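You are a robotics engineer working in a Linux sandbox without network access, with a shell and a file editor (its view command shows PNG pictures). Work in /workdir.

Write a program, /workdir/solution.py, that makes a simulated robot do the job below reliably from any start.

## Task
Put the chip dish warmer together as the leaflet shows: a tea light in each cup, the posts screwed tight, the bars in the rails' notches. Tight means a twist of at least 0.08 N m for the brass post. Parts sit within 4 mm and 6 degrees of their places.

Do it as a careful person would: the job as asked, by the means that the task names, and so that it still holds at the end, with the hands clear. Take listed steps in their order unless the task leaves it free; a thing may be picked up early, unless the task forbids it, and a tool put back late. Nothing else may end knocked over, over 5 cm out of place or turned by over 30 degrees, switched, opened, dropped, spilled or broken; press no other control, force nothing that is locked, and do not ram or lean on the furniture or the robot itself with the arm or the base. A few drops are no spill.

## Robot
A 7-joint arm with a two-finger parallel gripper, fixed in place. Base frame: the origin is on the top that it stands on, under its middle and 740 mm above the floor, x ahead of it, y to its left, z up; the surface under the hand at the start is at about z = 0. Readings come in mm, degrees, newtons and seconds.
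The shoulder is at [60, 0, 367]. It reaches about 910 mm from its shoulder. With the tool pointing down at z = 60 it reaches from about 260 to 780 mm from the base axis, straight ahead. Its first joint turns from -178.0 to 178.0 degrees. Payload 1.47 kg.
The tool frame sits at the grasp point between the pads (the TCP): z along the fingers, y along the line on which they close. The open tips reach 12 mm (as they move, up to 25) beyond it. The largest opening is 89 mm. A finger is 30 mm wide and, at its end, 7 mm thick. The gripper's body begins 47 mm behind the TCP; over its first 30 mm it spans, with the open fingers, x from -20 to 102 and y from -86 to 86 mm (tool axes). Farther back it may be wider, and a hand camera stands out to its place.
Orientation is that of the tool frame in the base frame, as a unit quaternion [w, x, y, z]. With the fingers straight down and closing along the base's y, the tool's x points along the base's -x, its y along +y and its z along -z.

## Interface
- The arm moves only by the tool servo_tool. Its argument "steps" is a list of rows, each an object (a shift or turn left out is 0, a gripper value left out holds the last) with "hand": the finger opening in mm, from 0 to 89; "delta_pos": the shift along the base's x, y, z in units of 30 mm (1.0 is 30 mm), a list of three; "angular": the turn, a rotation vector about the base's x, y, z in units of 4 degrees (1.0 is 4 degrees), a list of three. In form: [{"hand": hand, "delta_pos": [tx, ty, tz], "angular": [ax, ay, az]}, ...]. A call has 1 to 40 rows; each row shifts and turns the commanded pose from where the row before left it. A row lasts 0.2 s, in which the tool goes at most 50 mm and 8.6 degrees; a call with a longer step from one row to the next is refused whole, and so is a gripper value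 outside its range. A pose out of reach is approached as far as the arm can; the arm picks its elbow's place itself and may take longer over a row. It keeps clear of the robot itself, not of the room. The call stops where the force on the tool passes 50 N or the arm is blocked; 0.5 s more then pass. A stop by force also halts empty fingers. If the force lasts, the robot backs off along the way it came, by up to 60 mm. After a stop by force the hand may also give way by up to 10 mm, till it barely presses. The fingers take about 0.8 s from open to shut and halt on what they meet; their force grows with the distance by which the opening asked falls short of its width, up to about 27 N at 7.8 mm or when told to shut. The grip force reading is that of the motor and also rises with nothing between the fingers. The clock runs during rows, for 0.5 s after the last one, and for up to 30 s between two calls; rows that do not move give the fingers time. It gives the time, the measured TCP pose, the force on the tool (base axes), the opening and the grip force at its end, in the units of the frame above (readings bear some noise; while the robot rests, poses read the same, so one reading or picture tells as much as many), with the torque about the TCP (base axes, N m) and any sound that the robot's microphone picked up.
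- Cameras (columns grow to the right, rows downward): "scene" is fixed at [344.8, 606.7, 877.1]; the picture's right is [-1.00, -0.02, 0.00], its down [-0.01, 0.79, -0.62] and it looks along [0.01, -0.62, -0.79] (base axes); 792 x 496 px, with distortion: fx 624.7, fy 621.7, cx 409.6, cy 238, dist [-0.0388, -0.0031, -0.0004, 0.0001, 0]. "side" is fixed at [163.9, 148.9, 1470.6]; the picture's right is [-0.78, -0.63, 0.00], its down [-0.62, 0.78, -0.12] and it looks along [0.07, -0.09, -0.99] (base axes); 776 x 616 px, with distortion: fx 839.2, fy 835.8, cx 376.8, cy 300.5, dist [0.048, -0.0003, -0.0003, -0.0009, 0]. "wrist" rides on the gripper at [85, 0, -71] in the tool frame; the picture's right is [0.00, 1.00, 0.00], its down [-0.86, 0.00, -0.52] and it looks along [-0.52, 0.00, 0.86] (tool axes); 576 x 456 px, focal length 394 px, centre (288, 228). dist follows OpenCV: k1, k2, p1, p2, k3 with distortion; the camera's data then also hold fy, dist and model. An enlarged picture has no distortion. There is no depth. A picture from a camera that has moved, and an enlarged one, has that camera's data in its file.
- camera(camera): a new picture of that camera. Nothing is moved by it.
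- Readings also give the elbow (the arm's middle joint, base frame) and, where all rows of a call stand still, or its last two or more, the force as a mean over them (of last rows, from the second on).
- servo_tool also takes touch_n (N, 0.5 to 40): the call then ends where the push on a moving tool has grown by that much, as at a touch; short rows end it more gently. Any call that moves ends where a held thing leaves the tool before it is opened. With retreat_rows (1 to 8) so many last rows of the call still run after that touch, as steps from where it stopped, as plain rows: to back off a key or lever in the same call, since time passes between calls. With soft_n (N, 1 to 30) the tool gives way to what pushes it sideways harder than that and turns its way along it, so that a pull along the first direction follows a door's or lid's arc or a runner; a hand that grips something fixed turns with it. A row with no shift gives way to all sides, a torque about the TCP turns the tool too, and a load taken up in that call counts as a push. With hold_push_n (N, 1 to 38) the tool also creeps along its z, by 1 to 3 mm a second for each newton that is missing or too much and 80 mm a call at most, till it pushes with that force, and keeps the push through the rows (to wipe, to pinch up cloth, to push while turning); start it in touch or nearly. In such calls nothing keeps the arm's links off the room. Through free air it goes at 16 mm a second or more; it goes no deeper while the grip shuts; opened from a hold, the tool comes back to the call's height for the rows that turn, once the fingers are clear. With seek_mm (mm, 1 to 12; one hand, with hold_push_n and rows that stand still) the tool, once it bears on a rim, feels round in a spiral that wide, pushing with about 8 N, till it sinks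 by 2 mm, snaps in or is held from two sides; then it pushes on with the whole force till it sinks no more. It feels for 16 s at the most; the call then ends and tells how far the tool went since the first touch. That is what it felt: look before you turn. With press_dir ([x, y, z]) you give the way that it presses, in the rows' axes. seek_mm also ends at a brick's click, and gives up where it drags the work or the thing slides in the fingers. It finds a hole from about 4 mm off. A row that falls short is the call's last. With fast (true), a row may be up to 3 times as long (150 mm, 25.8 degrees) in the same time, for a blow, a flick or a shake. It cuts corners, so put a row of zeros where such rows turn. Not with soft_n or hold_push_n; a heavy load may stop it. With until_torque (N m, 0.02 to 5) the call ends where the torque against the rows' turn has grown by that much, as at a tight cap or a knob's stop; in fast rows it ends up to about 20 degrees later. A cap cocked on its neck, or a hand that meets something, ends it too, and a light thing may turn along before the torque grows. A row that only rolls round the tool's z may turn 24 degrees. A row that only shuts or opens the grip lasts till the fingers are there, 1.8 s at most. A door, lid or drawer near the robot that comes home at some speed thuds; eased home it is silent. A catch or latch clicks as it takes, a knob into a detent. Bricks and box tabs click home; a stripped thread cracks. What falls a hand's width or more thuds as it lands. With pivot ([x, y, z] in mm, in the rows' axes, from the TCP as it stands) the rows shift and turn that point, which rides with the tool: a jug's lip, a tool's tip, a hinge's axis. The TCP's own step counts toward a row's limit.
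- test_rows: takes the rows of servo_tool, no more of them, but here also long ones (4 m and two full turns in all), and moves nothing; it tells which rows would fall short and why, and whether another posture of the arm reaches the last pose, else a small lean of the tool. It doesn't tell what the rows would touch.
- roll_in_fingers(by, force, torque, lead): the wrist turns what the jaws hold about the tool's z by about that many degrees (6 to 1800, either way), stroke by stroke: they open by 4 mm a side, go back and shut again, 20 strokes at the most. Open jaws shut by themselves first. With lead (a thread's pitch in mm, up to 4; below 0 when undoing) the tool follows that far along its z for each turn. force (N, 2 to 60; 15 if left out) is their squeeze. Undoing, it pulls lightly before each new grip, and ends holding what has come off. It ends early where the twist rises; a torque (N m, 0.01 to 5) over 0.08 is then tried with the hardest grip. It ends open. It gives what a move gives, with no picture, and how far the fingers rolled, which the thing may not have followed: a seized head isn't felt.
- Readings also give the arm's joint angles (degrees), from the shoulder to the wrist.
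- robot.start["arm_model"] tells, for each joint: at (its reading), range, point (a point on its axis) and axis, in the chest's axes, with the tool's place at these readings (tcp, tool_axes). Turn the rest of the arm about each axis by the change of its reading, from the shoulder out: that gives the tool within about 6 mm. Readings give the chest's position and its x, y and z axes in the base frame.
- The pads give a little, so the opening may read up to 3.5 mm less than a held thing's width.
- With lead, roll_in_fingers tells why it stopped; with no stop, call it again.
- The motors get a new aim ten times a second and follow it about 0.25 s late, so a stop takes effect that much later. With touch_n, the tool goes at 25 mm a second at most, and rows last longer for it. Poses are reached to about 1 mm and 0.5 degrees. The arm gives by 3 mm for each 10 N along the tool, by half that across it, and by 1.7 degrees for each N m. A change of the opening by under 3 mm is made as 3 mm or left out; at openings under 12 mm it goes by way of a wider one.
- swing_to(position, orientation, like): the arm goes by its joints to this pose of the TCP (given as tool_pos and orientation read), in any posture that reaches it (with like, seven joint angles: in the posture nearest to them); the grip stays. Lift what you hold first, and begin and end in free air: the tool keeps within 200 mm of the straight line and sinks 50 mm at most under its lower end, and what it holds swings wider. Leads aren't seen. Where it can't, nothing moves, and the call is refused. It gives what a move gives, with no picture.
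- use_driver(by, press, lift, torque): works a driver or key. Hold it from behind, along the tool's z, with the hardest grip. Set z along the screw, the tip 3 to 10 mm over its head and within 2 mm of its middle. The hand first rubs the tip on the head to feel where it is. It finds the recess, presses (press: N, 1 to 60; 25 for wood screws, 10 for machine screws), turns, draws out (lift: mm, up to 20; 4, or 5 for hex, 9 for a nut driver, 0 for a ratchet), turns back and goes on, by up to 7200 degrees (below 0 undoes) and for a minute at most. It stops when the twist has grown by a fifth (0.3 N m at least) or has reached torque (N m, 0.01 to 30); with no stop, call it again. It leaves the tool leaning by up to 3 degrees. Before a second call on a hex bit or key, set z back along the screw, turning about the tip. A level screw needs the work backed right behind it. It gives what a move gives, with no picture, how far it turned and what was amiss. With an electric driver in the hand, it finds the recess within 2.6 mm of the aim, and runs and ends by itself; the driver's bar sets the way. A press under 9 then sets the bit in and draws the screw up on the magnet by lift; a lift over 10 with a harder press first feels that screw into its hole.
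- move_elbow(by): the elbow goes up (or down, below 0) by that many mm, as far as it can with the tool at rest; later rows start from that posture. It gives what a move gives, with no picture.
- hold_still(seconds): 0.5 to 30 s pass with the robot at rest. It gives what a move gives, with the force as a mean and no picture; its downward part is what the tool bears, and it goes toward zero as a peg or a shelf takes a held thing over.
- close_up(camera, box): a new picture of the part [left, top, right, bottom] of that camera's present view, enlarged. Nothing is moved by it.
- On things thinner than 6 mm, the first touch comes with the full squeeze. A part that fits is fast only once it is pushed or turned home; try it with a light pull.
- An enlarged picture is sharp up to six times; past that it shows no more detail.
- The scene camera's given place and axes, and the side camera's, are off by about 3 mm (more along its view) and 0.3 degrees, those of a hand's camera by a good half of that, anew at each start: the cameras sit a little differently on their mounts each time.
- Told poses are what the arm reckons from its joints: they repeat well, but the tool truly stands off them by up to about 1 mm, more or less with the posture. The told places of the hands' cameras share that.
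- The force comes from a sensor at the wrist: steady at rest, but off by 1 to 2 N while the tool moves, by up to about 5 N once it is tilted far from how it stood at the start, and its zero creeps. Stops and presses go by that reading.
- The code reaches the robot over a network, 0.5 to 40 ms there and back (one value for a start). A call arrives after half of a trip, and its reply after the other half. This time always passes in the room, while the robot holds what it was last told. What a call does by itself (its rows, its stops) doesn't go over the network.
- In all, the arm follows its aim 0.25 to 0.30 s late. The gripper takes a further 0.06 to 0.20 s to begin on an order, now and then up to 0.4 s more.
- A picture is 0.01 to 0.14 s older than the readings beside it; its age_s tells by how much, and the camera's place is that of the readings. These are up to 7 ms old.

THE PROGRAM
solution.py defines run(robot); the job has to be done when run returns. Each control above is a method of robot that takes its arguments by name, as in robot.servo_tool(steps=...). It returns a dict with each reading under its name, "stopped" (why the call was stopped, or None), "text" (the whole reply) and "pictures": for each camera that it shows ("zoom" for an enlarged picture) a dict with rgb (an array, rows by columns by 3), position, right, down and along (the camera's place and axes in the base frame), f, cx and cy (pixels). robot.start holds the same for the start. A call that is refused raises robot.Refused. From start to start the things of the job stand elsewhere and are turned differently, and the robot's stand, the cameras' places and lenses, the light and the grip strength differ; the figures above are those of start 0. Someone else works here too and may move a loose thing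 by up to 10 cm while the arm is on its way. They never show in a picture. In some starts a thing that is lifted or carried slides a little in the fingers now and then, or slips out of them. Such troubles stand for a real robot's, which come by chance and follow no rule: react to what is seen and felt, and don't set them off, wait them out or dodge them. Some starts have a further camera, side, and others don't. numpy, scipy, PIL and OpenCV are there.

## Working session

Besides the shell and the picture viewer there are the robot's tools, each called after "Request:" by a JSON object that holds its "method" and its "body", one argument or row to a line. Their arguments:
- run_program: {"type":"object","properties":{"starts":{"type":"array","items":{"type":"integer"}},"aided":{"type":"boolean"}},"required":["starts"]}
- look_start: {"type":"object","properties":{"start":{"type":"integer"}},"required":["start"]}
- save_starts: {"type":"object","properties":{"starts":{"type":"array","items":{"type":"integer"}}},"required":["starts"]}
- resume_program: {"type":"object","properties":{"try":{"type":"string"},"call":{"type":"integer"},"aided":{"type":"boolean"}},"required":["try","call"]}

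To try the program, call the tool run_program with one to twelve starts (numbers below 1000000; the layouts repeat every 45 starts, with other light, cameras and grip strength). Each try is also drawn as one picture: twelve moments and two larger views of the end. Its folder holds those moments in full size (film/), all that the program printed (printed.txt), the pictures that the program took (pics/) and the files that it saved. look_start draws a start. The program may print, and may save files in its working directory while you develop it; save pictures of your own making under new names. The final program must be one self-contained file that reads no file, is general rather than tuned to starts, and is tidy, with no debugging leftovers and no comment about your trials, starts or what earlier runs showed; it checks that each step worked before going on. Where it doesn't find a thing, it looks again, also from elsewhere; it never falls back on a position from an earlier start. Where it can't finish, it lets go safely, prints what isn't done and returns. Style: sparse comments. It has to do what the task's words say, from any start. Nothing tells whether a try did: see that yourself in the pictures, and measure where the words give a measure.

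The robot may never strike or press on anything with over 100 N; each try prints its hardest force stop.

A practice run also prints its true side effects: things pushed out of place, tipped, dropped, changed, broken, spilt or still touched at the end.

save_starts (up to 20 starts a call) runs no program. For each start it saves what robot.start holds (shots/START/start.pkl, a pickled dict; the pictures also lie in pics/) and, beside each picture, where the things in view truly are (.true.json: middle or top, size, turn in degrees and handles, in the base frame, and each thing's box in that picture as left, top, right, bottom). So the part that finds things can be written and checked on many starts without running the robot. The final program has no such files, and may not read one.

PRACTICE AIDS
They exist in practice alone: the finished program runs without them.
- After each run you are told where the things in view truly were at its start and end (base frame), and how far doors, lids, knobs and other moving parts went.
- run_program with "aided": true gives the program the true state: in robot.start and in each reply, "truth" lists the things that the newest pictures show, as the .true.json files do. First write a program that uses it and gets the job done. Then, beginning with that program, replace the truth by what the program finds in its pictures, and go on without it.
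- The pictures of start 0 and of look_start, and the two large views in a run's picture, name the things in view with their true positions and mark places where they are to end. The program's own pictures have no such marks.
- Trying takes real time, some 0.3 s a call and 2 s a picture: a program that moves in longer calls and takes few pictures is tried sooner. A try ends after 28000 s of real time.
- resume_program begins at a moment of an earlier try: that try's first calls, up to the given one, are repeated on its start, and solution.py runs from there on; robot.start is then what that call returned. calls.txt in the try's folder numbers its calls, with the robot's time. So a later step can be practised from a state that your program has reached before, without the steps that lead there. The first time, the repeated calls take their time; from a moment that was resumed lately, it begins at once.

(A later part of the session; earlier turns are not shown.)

```bash
cd /workdir && cat src/a_geom.py src/b_shapes.py src/c_parts.py
```

```text
"""Puts the chip dish warmer together: cups, tea lights, posts, rails, bars.

Parts are found and measured with the wrist camera by fitting their outlines to the pictures.
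Lengths are in mm and angles in degrees, in the base frame unless said otherwise.
"""
import collections
import contextlib
import copy
import functools
import itertools
import math

import cv2
import numpy as np
from scipy.spatial.transform import Rotation

X, Y, Z = np.eye(3)
TABLE_TOP, BOARD_TOP, PLATE_TOP = 0.0, 10.0, 24.0
SHOULDER = np.array([60.0, 0.0, 367.0])


class Setback(Exception):
    """A step did not work; another go may."""


# ---------------------------------------------------------------- geometry

def first(entry):
    return entry[0]


def unit(v):
    return v / np.maximum(np.linalg.norm(v, axis=-1, keepdims=True), 1e-9)


def wrap(degrees, period=360.0):
    return (degrees + period / 2) % period - period / 2


def turn(axis, degrees=1.0):
    return cv2.Rodrigues(math.radians(degrees) * np.asarray(axis, float))[0]


def turn_vector(R):
    return np.degrees(Rotation.from_matrix(R).as_rotvec())


def angle_between(a, b):
    return math.degrees(math.atan2(np.linalg.norm(np.cross(a, b)), np.dot(a, b)))


def turn_between(a, b):
    return turn(unit(np.cross(a, b)), angle_between(a, b))


def heading(v):
    return math.degrees(math.atan2(v[1], v[0]))


def across(v):
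    return math.hypot(v[0], v[1])


class Pose:
    def __init__(self, p=(0, 0, 0), R=np.eye(3)):
        self.p, self.R = np.array(p, float), np.array(R, float)

    def __mul__(self, other):
        return Pose(self(other.p), self.R @ other.R)

    def __call__(self, points):
        return np.asarray(points, float) @ self.R.T + self.p

    def local(self, points):
        return (np.asarray(points, float) - self.p) @ self.R

    def inv(self):
        return Pose(-self.p @ self.R, self.R.T)

    def shifted(self, by):
        return Pose(self.p + by, self.R)

    def at_height(self, z):
        return Pose((*self.p[:2], z), self.R)

    def turned(self, axis, degrees):
        return Pose(self.p, turn(axis, degrees) @ self.R)

    def near(self, other, mm, degrees):
        return (np.linalg.norm(self.p - other.p) <= mm
                and np.linalg.norm(turn_vector(self.R @ other.R.T)) <= degrees)


def flat(x, y, z, yaw=0.0):
    return Pose((x, y, z), turn(Z, yaw))


def facing(yaw, lean=0.0):
    """The tool pointing down with its camera toward `yaw`; a positive lean raises the camera's side."""
    return turn(Z, yaw) @ turn(X, 180) @ turn(Y, lean)


def yaw_of(R):
    return math.degrees(math.atan2(R[1, 0] + R[0, 1], R[0, 0] - R[1, 1]))


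def twist_of(tool):
    """How far the camera is turned from pointing away from the robot."""
    return wrap(yaw_of(tool.R) - heading(tool.p - SHOULDER))


# ---------------------------------------------------------------- shapes

def circle(radius, z, x=0.0, y=0.0, n=32):
    a = np.linspace(0, 2 * np.pi, n, endpoint=False)
    return np.stack([x + radius * np.cos(a), y + radius * np.sin(a), np.full(n, float(z))], 1)


def rectangle(x0, x1, y0, y1, z):
    return np.array([(x0, y0, z), (x1, y0, z), (x1, y1, z), (x0, y1, z)], float)


class Box:
    def __init__(self, x0, x1, y0, y1, z0, z1):
        self.low, self.high = np.array([x0, y0, z0], float), np.array([x1, y1, z1], float)
        self.corners = np.vstack([rectangle(x0, x1, y0, y1, z) for z in (z0, z1)])

    def distance(self, points):
        q = np.maximum(self.low - points, points - self.high).T
        x, y, z = np.maximum(q, 0)
        return np.sqrt(x * x + y * y + z * z) + np.minimum(np.maximum(np.maximum(q[0], q[1]), q[2]), 0)

    def skin(self, step):
        axes = [np.linspace(a, b, int((b - a) / step) + 2) for a, b in zip(self.low, self.high)]
        grid = np.stack(np.meshgrid(*axes), -1).reshape(-1, 3)
        return grid[self.distance(grid) > -1e-6]


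class Cylinder:
    def __init__(self, radius, z0, z1, x=0.0, y=0.0, chamfer=0.0, taper=0.0):
        self.radius, self.z0, self.z1, self.x, self.y = radius, z0, z1, x, y
        rings = [(radius, z0), (radius, z1 - taper)] + [(radius - chamfer, z1)] * (taper > 0)
        self.corners = np.vstack([circle(r, z, x, y) for r, z in rings])

    def distance(self, points):
        side = np.hypot(points[..., 0] - self.x, points[..., 1] - self.y) - self.radius
        end = np.maximum(self.z0 - points[..., 2], points[..., 2] - self.z1)
        return np.hypot(np.maximum(side, 0), np.maximum(end, 0)) + np.minimum(np.maximum(side, end), 0)

    def skin(self, step):
        heights = np.linspace(self.z0, self.z1, int((self.z1 - self.z0) / step) + 2)
        n = max(8, int(2 * np.pi * self.radius / step))
        return np.vstack([circle(self.radius, z, self.x, self.y, n) for z in heights])


class Shape:
    """Convex solids, the hulls that make up the coloured outline, and marks that show from above or from under it.
    Of a hollow shape's marks, the later ones show only through the first. A polished shape shows its colour only
    on top; its `flanks` take the hulls' place when it lies on its side."""

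    def __init__(self, name, colour, solids, hulls=None, marks=(), under=(), hollow=False, flanks=None):
        self.name, self.colour, self.solids = name, colour, solids
        self.marks, self.under, self.hollow, self.flanks = marks, under, hollow, flanks
        self.hulls = [s.corners for s in solids] if hulls is None else hulls
        self.corners = np.vstack([s.corners for s in solids])
        self.radius = np.linalg.norm(self.corners, axis=1).max()
        self.bounds = Box(*np.stack([self.corners.min(0), self.corners.max(0)], 1).ravel())

    def distance(self, points):
        return np.min([s.distance(points) for s in self.solids], axis=0)

    def hulls_at(self, pose):
        slope = pose.R[2, 1]
        return self.flanks[int(slope > 0)] if self.flanks and abs(slope) > 0.75 else self.hulls

    def skin(self):
        return np.vstack([s.skin(7) for s in self.solids])


NOTCHES = (-75.0, -25.0, 25.0, 75.0)
RINGS = (-60.0, 0.0, 60.0)
STUD_X, STUD_Y, STUD_HEIGHT = 108.0, 56.0, 12.0
STUDS = [(i * STUD_X, j * STUD_Y) for i in (1, -1) for j in (-1, 1)]
TEETH = [(-19.2, 19.2), (-69.2, -30.8), (30.8, 69.2), (-98, -80.8), (80.8, 98)]
GAPS = [(-125, -98), (98, 125)] + [(x - 5.8, x + 5.8) for x in NOTCHES]

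CUP = Shape("cup", "red", [Cylinder(23, -7, 7)], marks=[circle(20, 5.6), circle(19.9, -3.2)], hollow=True)
LIGHT = Shape("tea light", "pale", [Cylinder(19, -9.5, 9.5)], hulls=[circle(18.9, 9.5)])
BARREL = Shape("barrel", "brass", [Cylinder(10.8, -32.5, 17.5)])
PIN = Shape("pin", "brass", [Cylinder(4.3, 17.5, 32.5, chamfer=1.9, taper=4)])
POST = Shape("post", "brass", BARREL.solids + PIN.solids,
             marks=[circle(10.8, 17.5), PIN.corners], under=[circle(10.8, -32.5), circle(3.3, -32.5)])
END_FOR_END = Pose((0, 0, -15), turn(X, 180))
RAIL = Shape("rail", "pale", [Box(a, b, -11, 11, -8, 8) for a, b in TEETH] + [Box(-125, 125, -11, 11, -8, 0)],
             hulls=[rectangle(a + 1.3, b - 1.3, -11, 11, 8) for a, b in TEETH]
             + [rectangle(a, b, -11, 11, 0) for a, b in GAPS],
             marks=[circle(5, 0, x) for x in (-STUD_X, STUD_X)],
             flanks=[[Box(a, b, y, y, -8, top).corners for spans, top in ((TEETH, 8), (GAPS, 0)) for a, b in spans]
                     for y in (-11, 11)])
BAR = Shape("bar", "dark", [Box(-69, 69, -4.9, 4.9, -7.7, 7.7)]
            + [Box(x - 3.9, x + 3.9, -8.9, 8.9, -7.7, 7.7) for x in (-73, 73)])
# From close by, the tops of a bar's heads show even against the dark plate.
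CLOSE_UP = {BAR: Shape("bar", "dark", BAR.solids, marks=[head.corners[4:] for head in BAR.solids[1:]])}
RAIL_SEATS = [flat(0, y, 58) for y in (-STUD_Y, STUD_Y)]
BOTH_RAILS = Shape("rails", "pale", RAIL.solids, hulls=[seat(hull) for seat in RAIL_SEATS for hull in RAIL.hulls],
                   marks=[seat(mark) for seat in RAIL_SEATS for mark in RAIL.marks])
STUD = Shape("stud", "pale", [Cylinder(2.9, 0, STUD_HEIGHT, chamfer=0.9, taper=1.8)], marks=[circle(2, STUD_HEIGHT)])
PLATE = Shape("plate", "dark",
              [Box(-125, 125, -75, 75, -14, 0)] + [Cylinder(3, 0, STUD_HEIGHT, x, y) for x, y in STUDS],
              hulls=[Box(-125, 125, -75, 75, -11, 0).corners], marks=[STUD.corners + (x, y, 0) for x, y in STUDS])
PLATE_FACE = Shape("plate", "dark", PLATE.solids,
                   hulls=[rectangle(-125.1, 125.1, -75.1, 75.1, -1.2)], marks=PLATE.marks)
WARMER = Shape("warmer", None, [Box(-125, 125, -75, 75, -14, 74)])

# The board and what stands behind it are given in the frame of the plate as it is first seen.
BOARD = Shape("board", "wood", [Box(-400, 400, -170, 130, -BOARD_TOP, 0)])
LEAFLET = Shape("leaflet", None, [Box(-212, 212, -8, 0, 0, 305)])
LEAFLET_PLACE = Pose((0, -193, -BOARD_TOP), turn(X, 30))
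WALL = Shape("wall", None, [Box(-2000, 2000, -500, -400, -50, 1500)])
STAND = Shape("stand", None, [Box(-130, 135, -130, 205, 70, 95), Cylinder(116, 0, 70),
                              Cylinder(64, 95, 110, 60), Cylinder(55, 95, 300, 60)])


def tip_depth(width):
    """How far the finger tips reach beyond the TCP; the fingers swing on 55 mm links."""
    return math.sqrt(55.0 ** 2 - (width / 2 - 9) ** 2) - 30.1


def mirrored(x, y0, y1, z0, z1):
    return [Box(-x, x, y0, y1, z0, z1), Box(-x, x, -y1, -y0, z0, z1)]


@functools.lru_cache(None)
def fingers(width):
    y, tip = width / 2, tip_depth(width)
    blades, ribs = mirrored(15.5, y, y + 8, tip - 41, tip), mirrored(8, y + 8, y + 14.5, tip - 41, tip - 7)
    pivots = mirrored(15, y + 3, y + 23, tip - 54, tip - 41)
    return Shape("fingers", None, blades + ribs + pivots)


@functools.lru_cache(None)
def hand_skin(width):
    """Points on the hand and the wrist, each with the room that it needs."""
    knuckle = 54 + 0.36 * width
    body = (mirrored(14, 30, knuckle, -78, -38) + mirrored(12, width / 2 + 10, knuckle - 12, -40, -28)
            + [Box(-24, 24, -50, 50, -77, -47), Box(-38, 38, -50, 50, -150, -77), Box(-65, -20, -18, 18, -135, -77),
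               Box(66, 104, -16, 16, -102, -56), Cylinder(55, -300, -150)])
    near, far = fingers(width).skin, np.vstack([s.skin(18) for s in body])
    return np.vstack([near, far]), np.repeat([1.0, 7.0], [len(near), len(far)])


# The open fingers as the wrist camera sees them; they tell how that camera sits on its mount.
OPEN_TIPS = Shape("finger tips", "dark", [Box(-15, 15, -52, 52, -30, 12)], hulls=[
    np.array([(i * x, side * y, z) for x, y, tip in ((13.5, 44.1, 9.95), (14.5, 46.8, 11.3), (14.5, 52.4, 11.3))
              for i in (-1, 1) for z in (-30, tip)]) for side in (-1, 1)])
```

```bash
cd /workdir && cat src/d_vision.py src/e_room.py
```

```text
# ---------------------------------------------------------------- vision

def ramp(value, low, high):
    return np.clip((value - low) / (high - low), 0, 1)


def cross2(a, b):
    return a[..., 0] * b[..., 1] - a[..., 1] * b[..., 0]


def sample(image, uv):
    uv = np.asarray(uv, np.float32)
    return cv2.remap(image, uv[..., 0], uv[..., 1], cv2.INTER_LINEAR, borderMode=cv2.BORDER_REPLICATE)


def stencil(size, outlines):
    mask = np.zeros(size, np.uint8)
    for uv in outlines:
        hull = cv2.convexHull(np.round(np.clip(uv, -9000, 9000) * 16).astype(np.int32))
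        cv2.fillConvexPoly(mask, hull, 1, shift=4)
    return mask


def grown(mask, by):
    return cv2.dilate(mask, cv2.getStructuringElement(cv2.MORPH_ELLIPSE, (2 * by + 1, 2 * by + 1)))


def closed(mask, size):
    return cv2.morphologyEx(mask, cv2.MORPH_CLOSE, np.ones((size, size), np.uint8))


def camera_of(picture):
    axes = np.column_stack([picture[k] for k in ("right", "down", "along")])
    return Pose(picture["position"], Rotation.from_matrix(axes).as_matrix())


def neutral(a, b):
    return ramp(a, 0.15, 0.08) * ramp(b - a, 0.22, 0.14)


def brass(light, a, b):
    """Yellow, and the highlights that it encloses."""
    yellow = ramp(b - 0.3 * a, 0.42, 0.65)
    return closed(np.maximum(yellow, closed(yellow, 25) * ramp(light + b - a, 5.2, 5.35)), 5)


# Each takes a pixel's log brightness, log red/green and log green/blue, and gives 0 to 1.
COLOURS = {
    "red": lambda light, a, b: ramp(a - b, 0.05, 0.25) * ramp(a, 0.15, 0.3),
    "brass": brass,
    "pale": lambda light, a, b: neutral(a, b) * ramp(light, 4.1, 4.5),
    "dark": lambda light, a, b: np.maximum(neutral(a, b) * ramp(light, 5.2, 4.9),
                                           ramp(light + 1.5 * b, 4.25, 3.95) * ramp(a, -0.12, -0.04)),
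    "wood": lambda light, a, b: ramp(a, 0.05, 0.15) * ramp(b, 0.08, 0.2),
}


class View:
    """One picture with its camera; `open` marks the pixels that nothing known hides."""

    def __init__(self, picture, camera, cast=(0.08, 0.11)):
        self.camera = camera
        self.focal = np.array([picture["f"], picture.get("fy", picture["f"])], float)
        self.centre = np.array([picture["cx"], picture["cy"]], float) - 0.5
        self.dist = picture.get("dist")
        self.rgb = cv2.GaussianBlur(picture["rgb"].astype(np.float32), (0, 0), 0.8)
        logs = np.log(self.rgb + 6)
        self.tone = np.dstack([logs.mean(2), logs[..., 0] - logs[..., 1] - cast[0],
                               logs[..., 1] - logs[..., 2] - cast[1]]).astype(np.float32)
        self.open = np.zeros(logs.shape[:2], np.float32)
        self.open[2:-2, 2:-2] = 1
        self.colours = {}

    def project(self, points):
        c = self.camera.local(points)
        xy = c[..., :2] / np.maximum(c[..., 2:], 5.0)
        if self.dist is not None:
            r2 = np.minimum((xy ** 2).sum(-1, keepdims=True), 1.5)
            xy = xy * (1 + r2 * (self.dist[0] + r2 * self.dist[1]))
        return xy * self.focal + self.centre

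    def covered(self, placed):
        """The pixels in which these (shape, pose) pairs show."""
        outlines = []
        for shape, pose in placed:
            for solid in shape.solids:
                points = pose(solid.corners)
                if self.camera.local(points)[:, 2].min() < 20:
                    points = pose(solid.skin(max(10, shape.radius / 15)))
                    points = points[self.camera.local(points)[:, 2] > 20]
                if len(points):
                    outlines.append(self.project(points))
        return stencil(self.open.shape, outlines)

    def without(self, placed, margin=2):
        view = copy.copy(self)
        view.open = self.open * (1 - grown(self.covered(placed), margin))
        return view

    def discounting(self, placed, colour):
        """The same view with this colour faded where the things that are placed account for it."""
        known = np.zeros(self.open.shape, bool)
        for shape, pose in sorted(placed, key=lambda pair: pair[1].p[2]):
            known[self.covered([(shape, pose)]) > 0] = shape.colour == colour
        view = copy.copy(self)
        view.colours = {colour: np.where(known, np.float32(0.2), 1) * self.colour(colour)}
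        return view

    def sees(self, points):
        return sample(self.open, self.project(points)[None])[0] > 0.99

    def colour(self, name):
        if name not in self.colours:
            self.colours[name] = COLOURS[name](*np.moveaxis(self.tone, 2, 0)).astype(np.float32)
        return self.colours[name]

    def at_height(self, point, z):
        """The point at height z that shows in the same place."""
        ray = point - self.camera.p
        return self.camera.p + ray * (z - self.camera.p[2]) / ray[2]


def outside(points, loop):
    return (cross2(np.roll(loop, -1, 0) - loop, points[:, None] - loop) < 0).any(1)


def outline(shape, pose, view):
    """Points on the visible edges, their outward normals in the picture and which lie on the silhouette."""
    eye = pose.local(view.camera.p)[2]
    marks = [m for m in shape.marks if eye > m[0, 2]] + [m for m in shape.under if eye < m[0, 2]]
    hulls, loops = shape.hulls_at(pose), []
    for corners in hulls + marks:
        points = pose(corners)
        uv = view.project(points)
        order = cv2.convexHull(uv.astype(np.float32), returnPoints=False).ravel()
        loops.append((points[order], uv[order]))
    found = []
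    for i, (points, uv) in enumerate(loops):
        side = np.roll(uv, -1, 0) - uv
        along = np.roll(points, -1, 0) - points
        ends = np.concatenate([[0], np.cumsum(np.linalg.norm(along, axis=1))])
        step = np.clip(ends[-1] / 70, 0.8, 3)
        at = np.arange(step / 2, max(ends[-1], step), step)
        k = np.minimum(np.searchsorted(ends, at, side="right"), len(points)) - 1
        spots = points[k] + unit(along[k]) * (at - ends[k])[:, None]
        normals = unit(side[k])[:, ::-1] * [1, -1]
        keep = view.sees(spots)
        if i < len(hulls):
            beyond = view.project(spots) + normals
            low, high = beyond.min(0), beyond.max(0)
            for j, (_, other) in enumerate(loops[:len(hulls)]):
                if j != i and (other.min(0) < high).all() and (other.max(0) > low).all():
                    keep &= outside(beyond, other)
        elif shape.hollow and i > len(hulls):
            keep &= ~outside(view.project(spots) + 2 * normals, loops[len(hulls)][1])
        found.append((spots[keep], normals[keep], np.full(keep.sum(), i < len(hulls))))
    return [np.concatenate(column) for column in zip(*found)]


def edge_offsets(shape, pose, view, reach):
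    """For each outline point: how it moves with the pose, how far off the picture's edge is, and its strength."""
    spots, normals, outer = outline(shape, pose, view)
    if len(spots) == 0:
        return np.zeros((0, 6)), np.zeros(0), np.zeros(0)
    c = view.camera.local(spots)
    scale = view.focal[0] / c[:, 2]
    span = int(np.clip(2 * reach * np.median(scale), 3, 40))
    steps = np.arange(-span - 3, span + 4)
    uv = view.project(spots)[:, None] + normals[:, None] * steps[:, None]
    tone, member, rgb = (sample(image, uv) for image in (view.tone, view.colour(shape.colour), view.rgb))
    jump = np.linalg.norm((tone[:, 4:-2] - tone[:, 2:-4]) * [1.0, 2.0, 1.5], axis=2)
    leaving = np.clip(member[:, :-6] + member[:, 1:-5] - member[:, 5:-1] - member[:, 6:], 0, 2) / 2
    strength = jump / (jump + 0.2) * np.where(outer[:, None], 0.3 + 0.7 * leaving, 0.6)
    strength *= sample(view.open, uv[:, 3:-3])
    steps = steps[3:-3]
    width = np.maximum(reach * scale, 1.2)[:, None]
    k = np.clip((strength * np.exp(-0.5 * (steps / width) ** 2)).argmax(1), 1, len(steps) - 2)
    rows = np.arange(len(k))
    weight = strength[rows, k]
    slope = np.linalg.norm(rgb[:, 4:-2] - rgb[:, 2:-4], axis=2)
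    k = np.clip(k + np.argmax([slope[rows, k + d] for d in (-1, 0, 1)], axis=0) - 1, 1, len(steps) - 2)
    before, peak, after = (slope[rows, k + d] for d in (-1, 0, 1))
    fine = np.clip((after - before) / np.maximum(2 * (2 * peak - before - after), 1e-6), -0.5, 0.5)
    push = np.column_stack([normals, -(normals * c[:, :2]).sum(1) / c[:, 2]]) @ view.camera.R.T
    return np.hstack([push, np.radians(np.cross(spots - pose.p, push))]), (steps[k] + fine) / scale, weight


def fit(shape, start, views, slack, frame=np.eye(3), reach=4.0):
    """Pulls the shape's outline onto the edges in the views. `slack` says how far the pose may stray
    from `start` along and about the axes of `frame`. Returns a score from 0 to 1 and the pose."""
    axes = np.kron(np.eye(2), frame)
    prior = axes @ np.diag(1 / np.array(slack, float) ** 2) @ axes.T
    pose = start
    for width in np.geomspace(reach, 0.5, 7):
        J, offset, strength = map(np.concatenate, zip(*[edge_offsets(shape, pose, v, width) for v in views]))
        if len(offset) < 12:
            return 0.0, start
        strayed = np.concatenate([pose.p - start.p, turn_vector(pose.R @ start.R.T)])
        step = np.zeros(6)
        for spread in (width, width / 2, width / 3):
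            weight = strength / (1 + ((offset - J @ step) / max(spread, 0.35)) ** 2) ** 2 / max(width, 1.0) ** 2
            step = np.linalg.solve(J.T * weight @ J + prior, J.T * weight @ offset - prior @ strayed)
        pose = Pose(pose.p + step[:3], turn(step[3:]) @ pose.R)
    return float(np.mean(strength * np.exp(-0.5 * ((offset - J @ step) / 0.7) ** 2))), pose


def best_fit(shape, starts, views, slack, **options):
    return max((fit(shape, start, views, slack, **options) for start in starts), key=lambda found: found[0])


def filled(shape, pose, views):
    """The share of the silhouette that has the shape's colour, and the largest share of it in one view."""
    hits = seen = share = 0.0
    for view in views:
        outlines = [view.project(pose(h)) for h in shape.hulls_at(pose)]
        area = stencil(view.open.shape, outlines) * view.open
        hits, seen = hits + (area * view.colour(shape.colour)).sum(), seen + area.sum()
        share = max(share, view.sees(pose(shape.skin)).mean())
    return hits / max(seen, 1.0), share


def blotches(view, colour, footprint, yaws, frame, extent, count, around=None):
    """Level poses in `frame` at which a patch of this colour has the footprint's outline."""
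    cell = 2.0
    u, v = np.meshgrid(np.arange(*extent[:2], cell), np.arange(*extent[2:], cell))
    uv = view.project(frame(np.dstack([u, v, 0 * u])))
    known = sample(view.open, uv)
    if known.sum() < 100:
        return []
    left, top, width, height = cv2.boundingRect((known > 0).astype(np.uint8))
    u, v, uv, known = (a[top:top + height, left:left + width] for a in (u, v, uv, known))
    inner = sample(view.colour(colour), uv)
    outer = 1 - inner if around is None else sample(view.colour(around), uv)
    inner, outer = (a * known + 0.5 * (1 - known) for a in (inner, outer))
    half = int(max(np.linalg.norm(f[:, :2], axis=1).max() for f in footprint) / cell) + 9
    best, best_yaw = np.zeros_like(inner), np.zeros_like(inner)
    for yaw in yaws:
        inside = stencil((2 * half + 1,) * 2, [flat(0, 0, 0, yaw)(f)[:, :2] / cell + half for f in footprint])
        rim = grown(inside, 7) - grown(inside, 3)
        means = [cv2.filter2D(image - 0.5, -1, (k / k.sum()).astype(np.float32), borderType=cv2.BORDER_CONSTANT) + 0.5
                 for image, k in ((inner, inside), (outer, rim))]
        score = means[0] * means[1]
        best_yaw[score > best] = yaw
        best = np.maximum(best, score)
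    found = []
    while len(found) < count and best.max() > 0.3:
        k = np.unravel_index(best.argmax(), best.shape)
        spot = flat(u[k], v[k], 0, best_yaw[k])
        found.append(frame * spot)
        cv2.circle(best, (int(k[1]), int(k[0])), 6, 0, -1)
        best *= 1 - grown(stencil(best.shape, [(spot(f)[:, :2] - (u[0, 0], v[0, 0])) / cell for f in footprint]), 3)
    return found


# ---------------------------------------------------------------- the room

class Thing:
    """A part; `seat` is its pose on the plate once it is installed."""

    def __init__(self, shape, pose, seat=None):
        self.shape, self.pose, self.seat = shape, pose, seat


class Room:
    def __init__(self, plate):
        self.plate = Thing(PLATE, plate)
        self.board = Pose((*plate.p[:2], BOARD_TOP), plate.R)
        self.things, self.failed_grasps, self.tried_seats = [], [], []

    def move_plate(self, pose):
        self.plate.pose = pose
        for thing in self.things:
            if thing.seat:
                thing.pose = pose * thing.seat

    def loose(self, shape):
        return [t for t in self.things if t.shape is shape and not t.seat]

    def installed(self, shape):
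        return [(t.shape, t.pose) for t in self.things if t.shape is shape and t.seat]

    def placed(self, skip=()):
        return [(t.shape, t.pose) for t in [self.plate] + self.things if t not in skip]

    def fixtures(self):
        return [(STAND, Pose()), (LEAFLET, self.board * LEAFLET_PLACE), (WALL, self.board)]

    def headroom(self, points):
        """From each point to the nearest of the large obstacles."""
        bulk = self.fixtures() + [(WARMER, self.plate.pose), (BOARD, self.board.shifted(30 * Z))]
        return np.min([shape.distance(pose.local(points)) for shape, pose in bulk], axis=0)

    def support(self, point):
        for shape, pose in ((PLATE, self.plate.pose), (BOARD, self.board)):
            if shape.solids[0].distance(pose.local(point) * [1, 1, 0] - Z) < 0:
                return pose.p[2]
        return TABLE_TOP

    def perch(self, shape, pose, axes):
        """How the shape comes to rest when it is let down from this level pose and may tip about these axes.
        None if no thing is under it."""
        body = pose(shape.skin)
        foot = body[:, 2].min()
        cloud = np.vstack([place(other.skin) for other, place in self.placed()])
        cloud = cloud[np.linalg.norm((cloud - pose.p)[:, :2], axis=1) < shape.radius]
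        cloud = cloud[shape.distance(pose.local(cloud * [1, 1, 0] + (foot + 3) * Z)) < 0]
        if len(cloud) == 0:
            return None
        cloud = np.vstack([cloud, body[body[:, 2] < foot + 3] * [1, 1, 0] + BOARD_TOP * Z])
        tips = np.array([turn(axis, angle) for axis in axes for angle in range(-39, 40, 3)])
        heights = (((cloud - pose.p * [1, 1, 0]) @ tips[:, :, 2].T).max(0) + pose.p[2] - foot) / tips[:, 2, 2]
        return Pose(pose.p, tips[heights.argmin()] @ pose.R).at_height(heights.min())

    def distance(self, points, skip=(), ground=True):
        """From each point to the nearest obstacle, up to 40 mm."""
        free = np.minimum(points[:, 2] - TABLE_TOP if ground else 40, np.full(len(points), 40.0))
        span = Box(*np.stack([points.min(0), points.max(0)], 1).ravel())
        obstacles = self.placed(skip) + self.fixtures() + [(BOARD, self.board)] * ground
        for gap, (shape, pose) in zip(span.distance(np.array([pose.p for _, pose in obstacles])), obstacles):
            if gap < shape.radius + 40:
                local = pose.local(points)
                close = shape.bounds.distance(local) < free
                if close.any():
                    free[close] = np.minimum(free[close], shape.distance(local[close]))
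        return free

    def clearance(self, tools, width, skip=()):
        """The least spare room round the hand at these poses."""
        skin, needed = hand_skin(round(width))
        return (self.distance(np.vstack([t(skin) for t in tools]), skip) - np.tile(needed, len(tools))).min()


def wrist_of(tool):
    return tool((0, 0, -246)) - SHOULDER


def strain(tool):
    """How awkward a pose is for the arm; infinite where it is out of reach."""
    wrist = wrist_of(tool)
    radius, span, twist = across(wrist), np.linalg.norm(wrist), abs(twist_of(tool))
    if radius < 197 or span > 710 or twist > 140 or tool.R[2, 2] > -0.3:
        return math.inf
    return (max(0, 255 - radius) / 30) ** 2 + (max(0, span - 600) / 40) ** 2 + (twist / 75) ** 2


def arcs(start, goal, height, bulge=0):
    """Paths that go round the robot from start to goal, not under `height` and `bulge` farther out."""
    a, b = start.p - SHOULDER, goal.p - SHOULDER
    sweep = wrap(heading(b) - heading(a))
    spin = sweep + twist_of(goal) - twist_of(start)
    tilt = turn_vector(turn(Z, -spin) @ goal.R @ start.R.T)
    length = math.hypot(math.radians(sweep) * (max(across(a), across(b)) + bulge), across(b) - across(a))
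    n = int(max(length / 47, math.hypot(spin, np.linalg.norm(tilt)) / 8)) + 1
    poses = []
    for t in np.linspace(0, 1, n + 1):
        p = turn(Z, heading(a) + t * sweep) @ X * (across(a) + t * (across(b) - across(a)) + bulge) + SHOULDER
        p[2] = max(height, start.p[2] + t * (goal.p[2] - start.p[2]))
        poses.append(Pose(p, turn(Z, t * spin) @ turn(tilt, t) @ start.R))
    top = poses[0].p[2]
    vias = [start.at_height(top)] + [poses[0].at_height(min(top, start.p[2] + bulge / 2))] * (bulge > 0)
    return [[via] + poses + [goal.at_height(poses[-1].p[2]), goal] for via in vias]


def in_steps(start, path, mm, degrees=8.4):
    poses = []
    for a, b in zip([start] + path, path):
        shift, spin = b.p - a.p, turn_vector(b.R @ a.R.T)
        n = math.ceil(max(np.linalg.norm(shift) / mm, np.linalg.norm(spin) / degrees) - 1e-3)
        poses += [Pose(a.p + shift * k / n, turn(spin, k / n) @ a.R) for k in range(1, n + 1)]
    return poses
```

```bash
cd /workdir && cat src/f_arm.py src/g_find.py
```

```text
# ---------------------------------------------------------------- the arm

MAST = np.array([-100.0, 172.0])
JOINT_ROOM = np.array([25, 18, 25, 0, 25, 45, 18])


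def jammed(stopped):
    return bool(stopped) and ("blocked" in stopped or "out of reach" in stopped)


class Linkage:
    """The arm's joints. They follow the tool with the least motion, so that postures can be foreseen.
    All methods work on many postures at once."""

    def __init__(self, start):
        model, chest = start["arm_model"], np.array(start["chest position"])
        self.zero, (self.low, self.high) = np.array(model["at"]), np.transpose(model["range"])
        self.axes, self.points = np.array(model["axis"]), model["point"] + chest
        self.tool = Pose(model["tcp"] + chest, np.transpose(model["tool_axes"]))
        self.stuck = []

    def place(self, joints):
        """The joints' axes and points on them, and the tool's position and axes."""
        R, p = np.tile(np.eye(3), (len(joints), 1, 1)), np.zeros((len(joints), 3))
        axes, points = [], []
        for axis, point, angles in zip(self.axes, self.points, np.radians(joints - self.zero).T):
            axes.append(R @ axis)
            points.append(R @ point + p)
            R = R @ Rotation.from_rotvec(angles[:, None] * axis).as_matrix()
            p = points[-1] - R @ point
        return np.stack(axes, 1), np.stack(points, 1), R @ self.tool.p + p, R @ self.tool.R

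    def toward(self, joints, pose, rounds=2):
        for _ in range(rounds):
            axes, points, p, R = self.place(joints)
            J = np.concatenate([np.cross(axes, p[:, None] - points) / 300, axes], 2)
            error = np.hstack([(pose.p - p) / 300, Rotation.from_matrix(pose.R @ R.transpose(0, 2, 1)).as_rotvec()])
            step = J @ np.linalg.solve(J.transpose(0, 2, 1) @ J + 1e-3 * np.eye(6), error[..., None])
            joints = joints + np.degrees(step[..., 0])
        return joints

    def unease(self, joints, room):
        """Grows near a joint's limit or the camera's mast, as the wrist's motor nears the shoulder's or an obstacle,
        where four joints line up, with the elbow low, and near postures in which the arm has got stuck."""
        axes, points = self.place(joints)[:2]
        shoulder, wrist = (points[:, [k]] + axes[:, [k]] * [[0], [out]] for k, out in ((1, 62), (5, -48)))
        links = np.concatenate([points[:, 2:4], (points[:, [1, 3]] + points[:, [2, 4]]) / 2], 1)
        to_limit = np.minimum(joints - self.low, self.high - joints)
        lacks = [(JOINT_ROOM - to_limit) / 8, (np.minimum(JOINT_ROOM, 10) - to_limit) / 3,
                 (110 - np.linalg.norm(links[..., :2] - MAST, axis=2).min(1)) / 25,
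                 (160 - np.linalg.norm(shoulder[:, None] - wrist[:, :, None], axis=3).min((1, 2))) / 6,
                 (75 - room.headroom(wrist.reshape(-1, 3)).reshape(-1, 2).min(1)) / 6,
                 (32 - np.abs(joints[:, [1, 5]]).max(1)) / 8, (440 - points[:, 3, 2]) / 30]
        lacks += [(25 - np.abs(joints - stuck).max(1)) / 6 for stuck in self.stuck]
        return (np.maximum(np.column_stack(lacks), 0) ** 2).sum(1)

    def forecast(self, joints, start, path, rolling, room):
        """The worst unease on the way. To roll by the last joint alone, the arm has to end well bent."""
        worst = np.zeros(len(joints))
        for pose in in_steps(start, path, 30, 6) or [start]:
            joints = self.toward(joints, pose)
            worst = np.maximum(worst, self.unease(joints, room))
        return worst + rolling * (np.maximum(46 - np.abs(joints[:, [1, 5]]).max(1), 0) / 5) ** 2

    def postures(self, pose):
        """Postures with the elbow all round for a pose with the tool straight down."""
        way = heading(pose.p - SHOULDER)
        guesses = [[way + a, -25 - a * a / 170, -0.8 * a, 140, -0.6 * a, 62 + a * a / 260, a / 2]
                   for a in range(-100, 101, 10)]
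        joints = self.toward(np.array(guesses), pose, 10)
        return wrap(np.vstack([joints, joints * [1, -1, 1, 1, 1, 1, 1] + [180, 0, 180, 0, 0, 0, 0]]))


class Arm:
    """Keeps the measured pose (`tool`) and the commanded one (`aim`), from which rows count."""

    def __init__(self, robot):
        self.robot, self.linkage = robot, Linkage(robot.start)
        self.note(robot.start)
        self.aim = self.tool
        self.mount = self.tool.inv() * camera_of(robot.start["pictures"]["wrist"])

    def note(self, reply):
        w, x, y, z = reply["orientation"]
        self.tool = Pose(reply["tool_pos"], Rotation.from_quat([x, y, z, w]).as_matrix())
        self.width, self.joints = reply["gripper_width"], np.array(reply["joint angles"])
        self.force, self.torque = np.array(reply["wrist_force"]), np.array(reply["wrist_torque"])
        self.reply = reply

    def rows(self, poses):
        return [{"delta_pos": list((b.p - a.p) / 30), "angular": list(turn_vector(b.R @ a.R.T) / 4)}
                for a, b in zip([self.aim] + poses, poses)]

    def follow(self, path, step=49.0, degrees=8.4, hand=None, wait=0, rest=0, **options):
        """Runs through the poses, with still rows before and after; returns why it stopped short, or None."""
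        poses = [self.aim] * wait + (in_steps(self.aim, path, step, degrees) or [self.aim])
        poses += poses[-1:] * rest
        for k in range(0, len(poses), 40):
            part = poses[k:k + 40]
            rows = self.rows(part)
            if hand is not None:
                rows[0]["hand"] = float(hand)
            self.note(self.robot.servo_tool(steps=rows, **options))
            stopped = self.reply["stopped"] or next((key for key in self.reply if "out of reach" in key), None)
            if stopped and "row's line" in stopped:
                way = unit(part[-1].p - self.aim.p)
                self.aim = Pose(part[-1].p + way * (way @ (self.tool.p - part[-1].p)), part[-1].R)
            else:
                self.aim = self.tool if stopped else part[-1]
            if jammed(stopped):
                self.linkage.stuck = self.linkage.stuck[-3:] + [self.joints]
            if stopped:
                return stopped
        return None

    def move(self, path, **options):
        stopped = self.follow(path, **options)
        if stopped:
            raise Setback(stopped)

    def roll(self, by, at, per_row, **options):
        """Goes to a point close by and rolls there about the tool's axis."""
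        start, angles = Pose(at, self.aim.R), np.linspace(0, by, math.ceil(abs(by) / per_row) + 1)
        return self.follow([start * flat(0, 0, 0, angle) for angle in angles], degrees=per_row, **options)

    def align(self, goal, tolerance=0.4):
        """Corrects the aim till the tool is measured to be right over the goal."""
        for _ in range(3):
            error = (goal.p - self.tool.p) * [1, 1, 0]
            if not self.tool.near(Pose(self.tool.p + error, goal.R), tolerance, tolerance):
                self.move([Pose(self.aim.p + error, goal.R @ self.tool.R.T @ self.aim.R)])

    def call(self, control, **arguments):
        """A control that moves the arm by itself; False if it is refused."""
        try:
            self.note(getattr(self.robot, control)(**arguments))
        except self.robot.Refused:
            return False
        self.aim = self.tool
        return True

    def settle(self):
        """In free air: makes sure that the tool is at the aim."""
        if not self.tool.near(self.aim, 2, 1.2):
            goal, self.aim = self.aim, self.tool
            self.move([goal], rest=2)

    def swing(self, goal, like):
        x, y, z, w = Rotation.from_matrix(goal.R).as_quat()
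        return self.call("swing_to", position=list(goal.p), orientation=[w, x, y, z], like=list(like))

    def picture(self):
        return self.robot.camera(camera="wrist")["pictures"]["wrist"], self.tool, self.width

    def view(self, picture, tool, width):
        return View(picture, tool * self.mount).without([(fingers(round(width)), tool), (STAND, Pose())])

    def calibrate(self, pictures):
        """Corrects the camera's place from pictures of the open fingers."""
        views = [View(picture, self.mount) for picture, _, _ in pictures]
        unused = Shape("", None, mirrored(15, 50, 70, -40, -3) + [Box(5, 15, -60, 60, -40, -22)])
        views = [view.without([(unused, Pose())], 0) for view in views]
        starts = [Pose(p) for p in itertools.product((-1.5, 1.5), repeat=3)]
        score, seen = best_fit(OPEN_TIPS, starts, views, (3, 3, 3, 0.01, 0.01, 0.01), reach=2.5)
        if score > 0.2:
            self.mount = self.mount.shifted(-seen.p)


# ---------------------------------------------------------------- finding things

def find_plate(view, near=None):
    """Rough poses of the plate, with its y axis toward the robot."""
    frame, reach = (near, 260) if near else (flat(300, 0, PLATE_TOP), 600)
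    found = blotches(view.without([(STAND, Pose())]), "dark", PLATE.hulls, range(0, 180, 3), frame,
                     (-reach, reach, -reach, reach), 3, around="wood")
    return [p if p.local(SHOULDER)[1] > 0 else p.turned(Z, 180) for p in found]


FOOTPRINTS = {CUP: ([circle(22, 0)], [0]), LIGHT: ([circle(18, 0)], [0]),
              POST: ([rectangle(-24, 24, -10, 10, 0)], range(0, 180, 15)),
              RAIL: ([rectangle(-124, 124, -10, 10, 0)], range(0, 180, 3)),
              BAR: ([rectangle(-76, 76, -6, 6, 0)], range(0, 180, 4))}
ATTITUDES = {CUP: [np.eye(3)], LIGHT: [np.eye(3)], POST: [turn(Y, 90), turn(Y, -90), np.eye(3)],
             RAIL: [np.eye(3), turn(X, 90), turn(X, -90)], BAR: [np.eye(3), turn(X, 90)]}
COUNTS = {RAIL: 2, BAR: 4, CUP: 3, POST: 4, LIGHT: 3}
# How far a fit may stray along and about the axes.
LEVEL, TILTED, PERCHED = (8, 8, 0.5, 0.1, 0.1, 8), (8, 8, 1.5, 4, 4, 8), (8, 8, 4, 6, 6, 8)
FREE, SNUG = (3, 3, 3, 6, 6, 6), (0.7, 0.7, 0.7, 0.1, 0.1, 0.1)


def upright(pose):
    return pose.R[2, 2] > 0.75


def showing(shape, R):
    """From the shape's centre to the middle of what shows of it."""
    return {LIGHT: 9.5 * Z, POST: -7.5 * R[:, 2], RAIL: 5 * Z}.get(shape, 0 * Z)


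def resting_poses(shape, spot, view, room):
    """The ways in which the shape may rest so as to show at this spot, each with its slack."""
    local = room.board.local(spot.p) * [1, 1, 0]
    gaps = np.concatenate([local - BOARD.bounds.high, BOARD.bounds.low - local])[[0, 1, 3, 4]]
    outward = room.board.R @ (X, Y, -X, -Y)[gaps.argmax()]
    rests = [(np.eye(3), room.support(spot.p), LEVEL)]
    if abs(gaps.max()) < 32:
        rests = [(np.eye(3), BOARD_TOP, LEVEL), (np.eye(3), TABLE_TOP, LEVEL),
                 (turn(np.cross(Z, outward), 23), BOARD_TOP - 3, TILTED)]
    poses = []
    for attitude, (tilt, ground, slack) in itertools.product(ATTITUDES[shape], rests):
        R = tilt @ spot.R @ attitude
        middle = showing(shape, R)
        height = ground - (shape.corners @ attitude[2]).min() + middle[2]
        if shape is BAR and R[:, 2] @ outward < -0.5:  # it has tipped off the board, top first
            R = R @ turn(X, 180)
        poses.append((Pose(view.at_height(spot.p, height) - middle, R), slack))
    return poses


def perched_poses(shape, spot, view, room):
    """The ways in which the shape may lie on other things so as to show at this spot."""
    axes = [turn(Z, yaw) @ X for yaw in range(0, 180, 30)] if shape in (CUP, LIGHT) else [spot.R[:, 1]]
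    poses = []
    for attitude, z in itertools.product(ATTITUDES[shape][:2 if shape is POST else 3], range(22, 115, 7)):
        R = spot.R @ attitude
        middle = showing(shape, R)
        pose = room.perch(shape, Pose(view.at_height(spot.p, z) - middle, R), axes)
        if pose and abs(pose.p[2] + middle[2] - z) < 7:
            poses.append((pose, PERCHED))
    return poses


def perched(thing, room):
    """Whether the thing is so close to another that it may lie on it."""
    return room.distance(thing.pose(thing.shape.skin), [thing], ground=False).min() < 3


def spot_of(shape, pose):
    """The inverse of `resting_poses`: where the shape shows, with its length along x."""
    length = pose.R[:, 2 if shape is POST else 0]
    return Pose(pose.p + showing(shape, pose.R), turn(Z, heading(length)))


def likelihood(shape, pose, slack, room):
    """Less than 1 for a pose that isn't level, floats or sinks in."""
    points = pose(shape.skin)
    foot, over_board = points[:, 2].min(), BOARD.distance(room.board.local(points)).min()
    level = max(abs(foot - room.support(spot_of(shape, pose).p)), -over_board)
    tilted = (abs(foot - TABLE_TOP) + abs(over_board)) / 2
    perched = abs(room.distance(points, ground=False).min())
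    share, misfit = {LEVEL: (1.0, level), TILTED: (0.95, tilted), PERCHED: (0.9, perched),
                     FREE: (0.88, min(level, tilted, perched))}[slack]
    return share - np.clip(0.04 * (misfit - 1), 0, 0.2)


def pin_score(post, views):
    """How clearly the pin stands out from the barrel."""
    views = [view.without([(BARREL, post)], 1) for view in views]
    return fit(PIN, post, views, SNUG, reach=1.0)[0]


def fit_resting(shape, starts, views, room):
    """The likeliest fit from these starts."""
    def attempt(start, slack, reach=4.0):
        score, pose = fit(shape, start, views, slack, reach=reach)
        return score * likelihood(shape, pose, slack, room), pose, slack

    best = max((attempt(*start) for start in starts), key=first)
    if shape in (BAR, RAIL, POST):
        length = best[1].R[:, 2 if shape is POST else 0] * shape.radius
        slid = [attempt(best[1].shifted(k * length), best[2]) for k in (-0.3, -0.15, 0.15, 0.3)]
        best = max([best] + slid, key=first)
    score, pose, slack = max(best, attempt(best[1], FREE, 2.0), key=first)
    if shape is POST and not upright(pose):
        other = attempt(pose * END_FOR_END, slack, 2.0)[1]
        pose = other if pin_score(other, views) > pin_score(pose, views) + 0.1 else pose
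    return score, pose


def coloured(shape, score, fill):
    """A clear outline makes up for colour lost to highlights. The rails may mirror the dark hand,
    and shadows may pass for a bar."""
    if shape is BAR:
        return score + fill > 1.12
    return fill > (0.25 if shape is RAIL or score > 0.4 else 0.55)


def plausible(shape, score, pose, views):
    fill, share = filled(shape, pose, views)
    foot = pose(shape.corners)[:, 2].min()
    clear = score > (0.34 if shape in (BAR, RAIL) and pose.p[2] < PLATE_TOP else 0.22 if shape in (BAR, RAIL) else 0.2)
    return clear and coloured(shape, score, fill) and share > 0.4 and foot > -7


def detect_perched(shape, views, room, near):
    """The clearest thing of this shape that lies on other things near this point, as a list."""
    fits = []
    for view in views:
        rest = view.discounting(room.placed(), shape.colour)
        for z in (45, 70, 98):
            for spot in blotches(rest, shape.colour, *FOOTPRINTS[shape], flat(*near[:2], z), (-190, 190) * 2, 2):
                starts = perched_poses(shape, spot, view, room)
                fits += [fit_resting(shape, starts, views, room)] if starts else []
    for score, pose in sorted(fits, key=first, reverse=True):
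        if room.distance(pose.p[None])[0] > -3 and plausible(shape, score, pose, views):
            return [Thing(shape, pose)]
    return []


def detect(shape, views, room, count):
    """Up to so many things of this shape in the views, the clearest first."""
    footprint, yaws = FOOTPRINTS[shape]
    frame = room.board.shifted((19 if shape is LIGHT else 10) * Z)
    spots, fits = [], []
    for view in views:
        for spot in blotches(view, shape.colour, footprint, yaws, frame, (-540, 540, -230, 340), count + 1):
            if any(np.linalg.norm(spot.p - done) < 10 for done in spots):
                continue
            useful = [v for v in views if v is view or v.sees(spot(np.vstack(footprint))).any()]
            score, pose = fit_resting(shape, resting_poses(shape, spot, view, room), useful, room)
            if plausible(shape, score, pose, useful):
                fits.append((score, pose, useful))
                spots.append(spot.p)
    found = []
    for score, pose, useful in sorted(fits, key=lambda f: -f[0]):
        if plausible(shape, score, pose, [v.without([(shape, p) for p in found]) for v in useful]):
            found.append(pose)
    return [Thing(shape, pose) for pose in found[:count]]
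```

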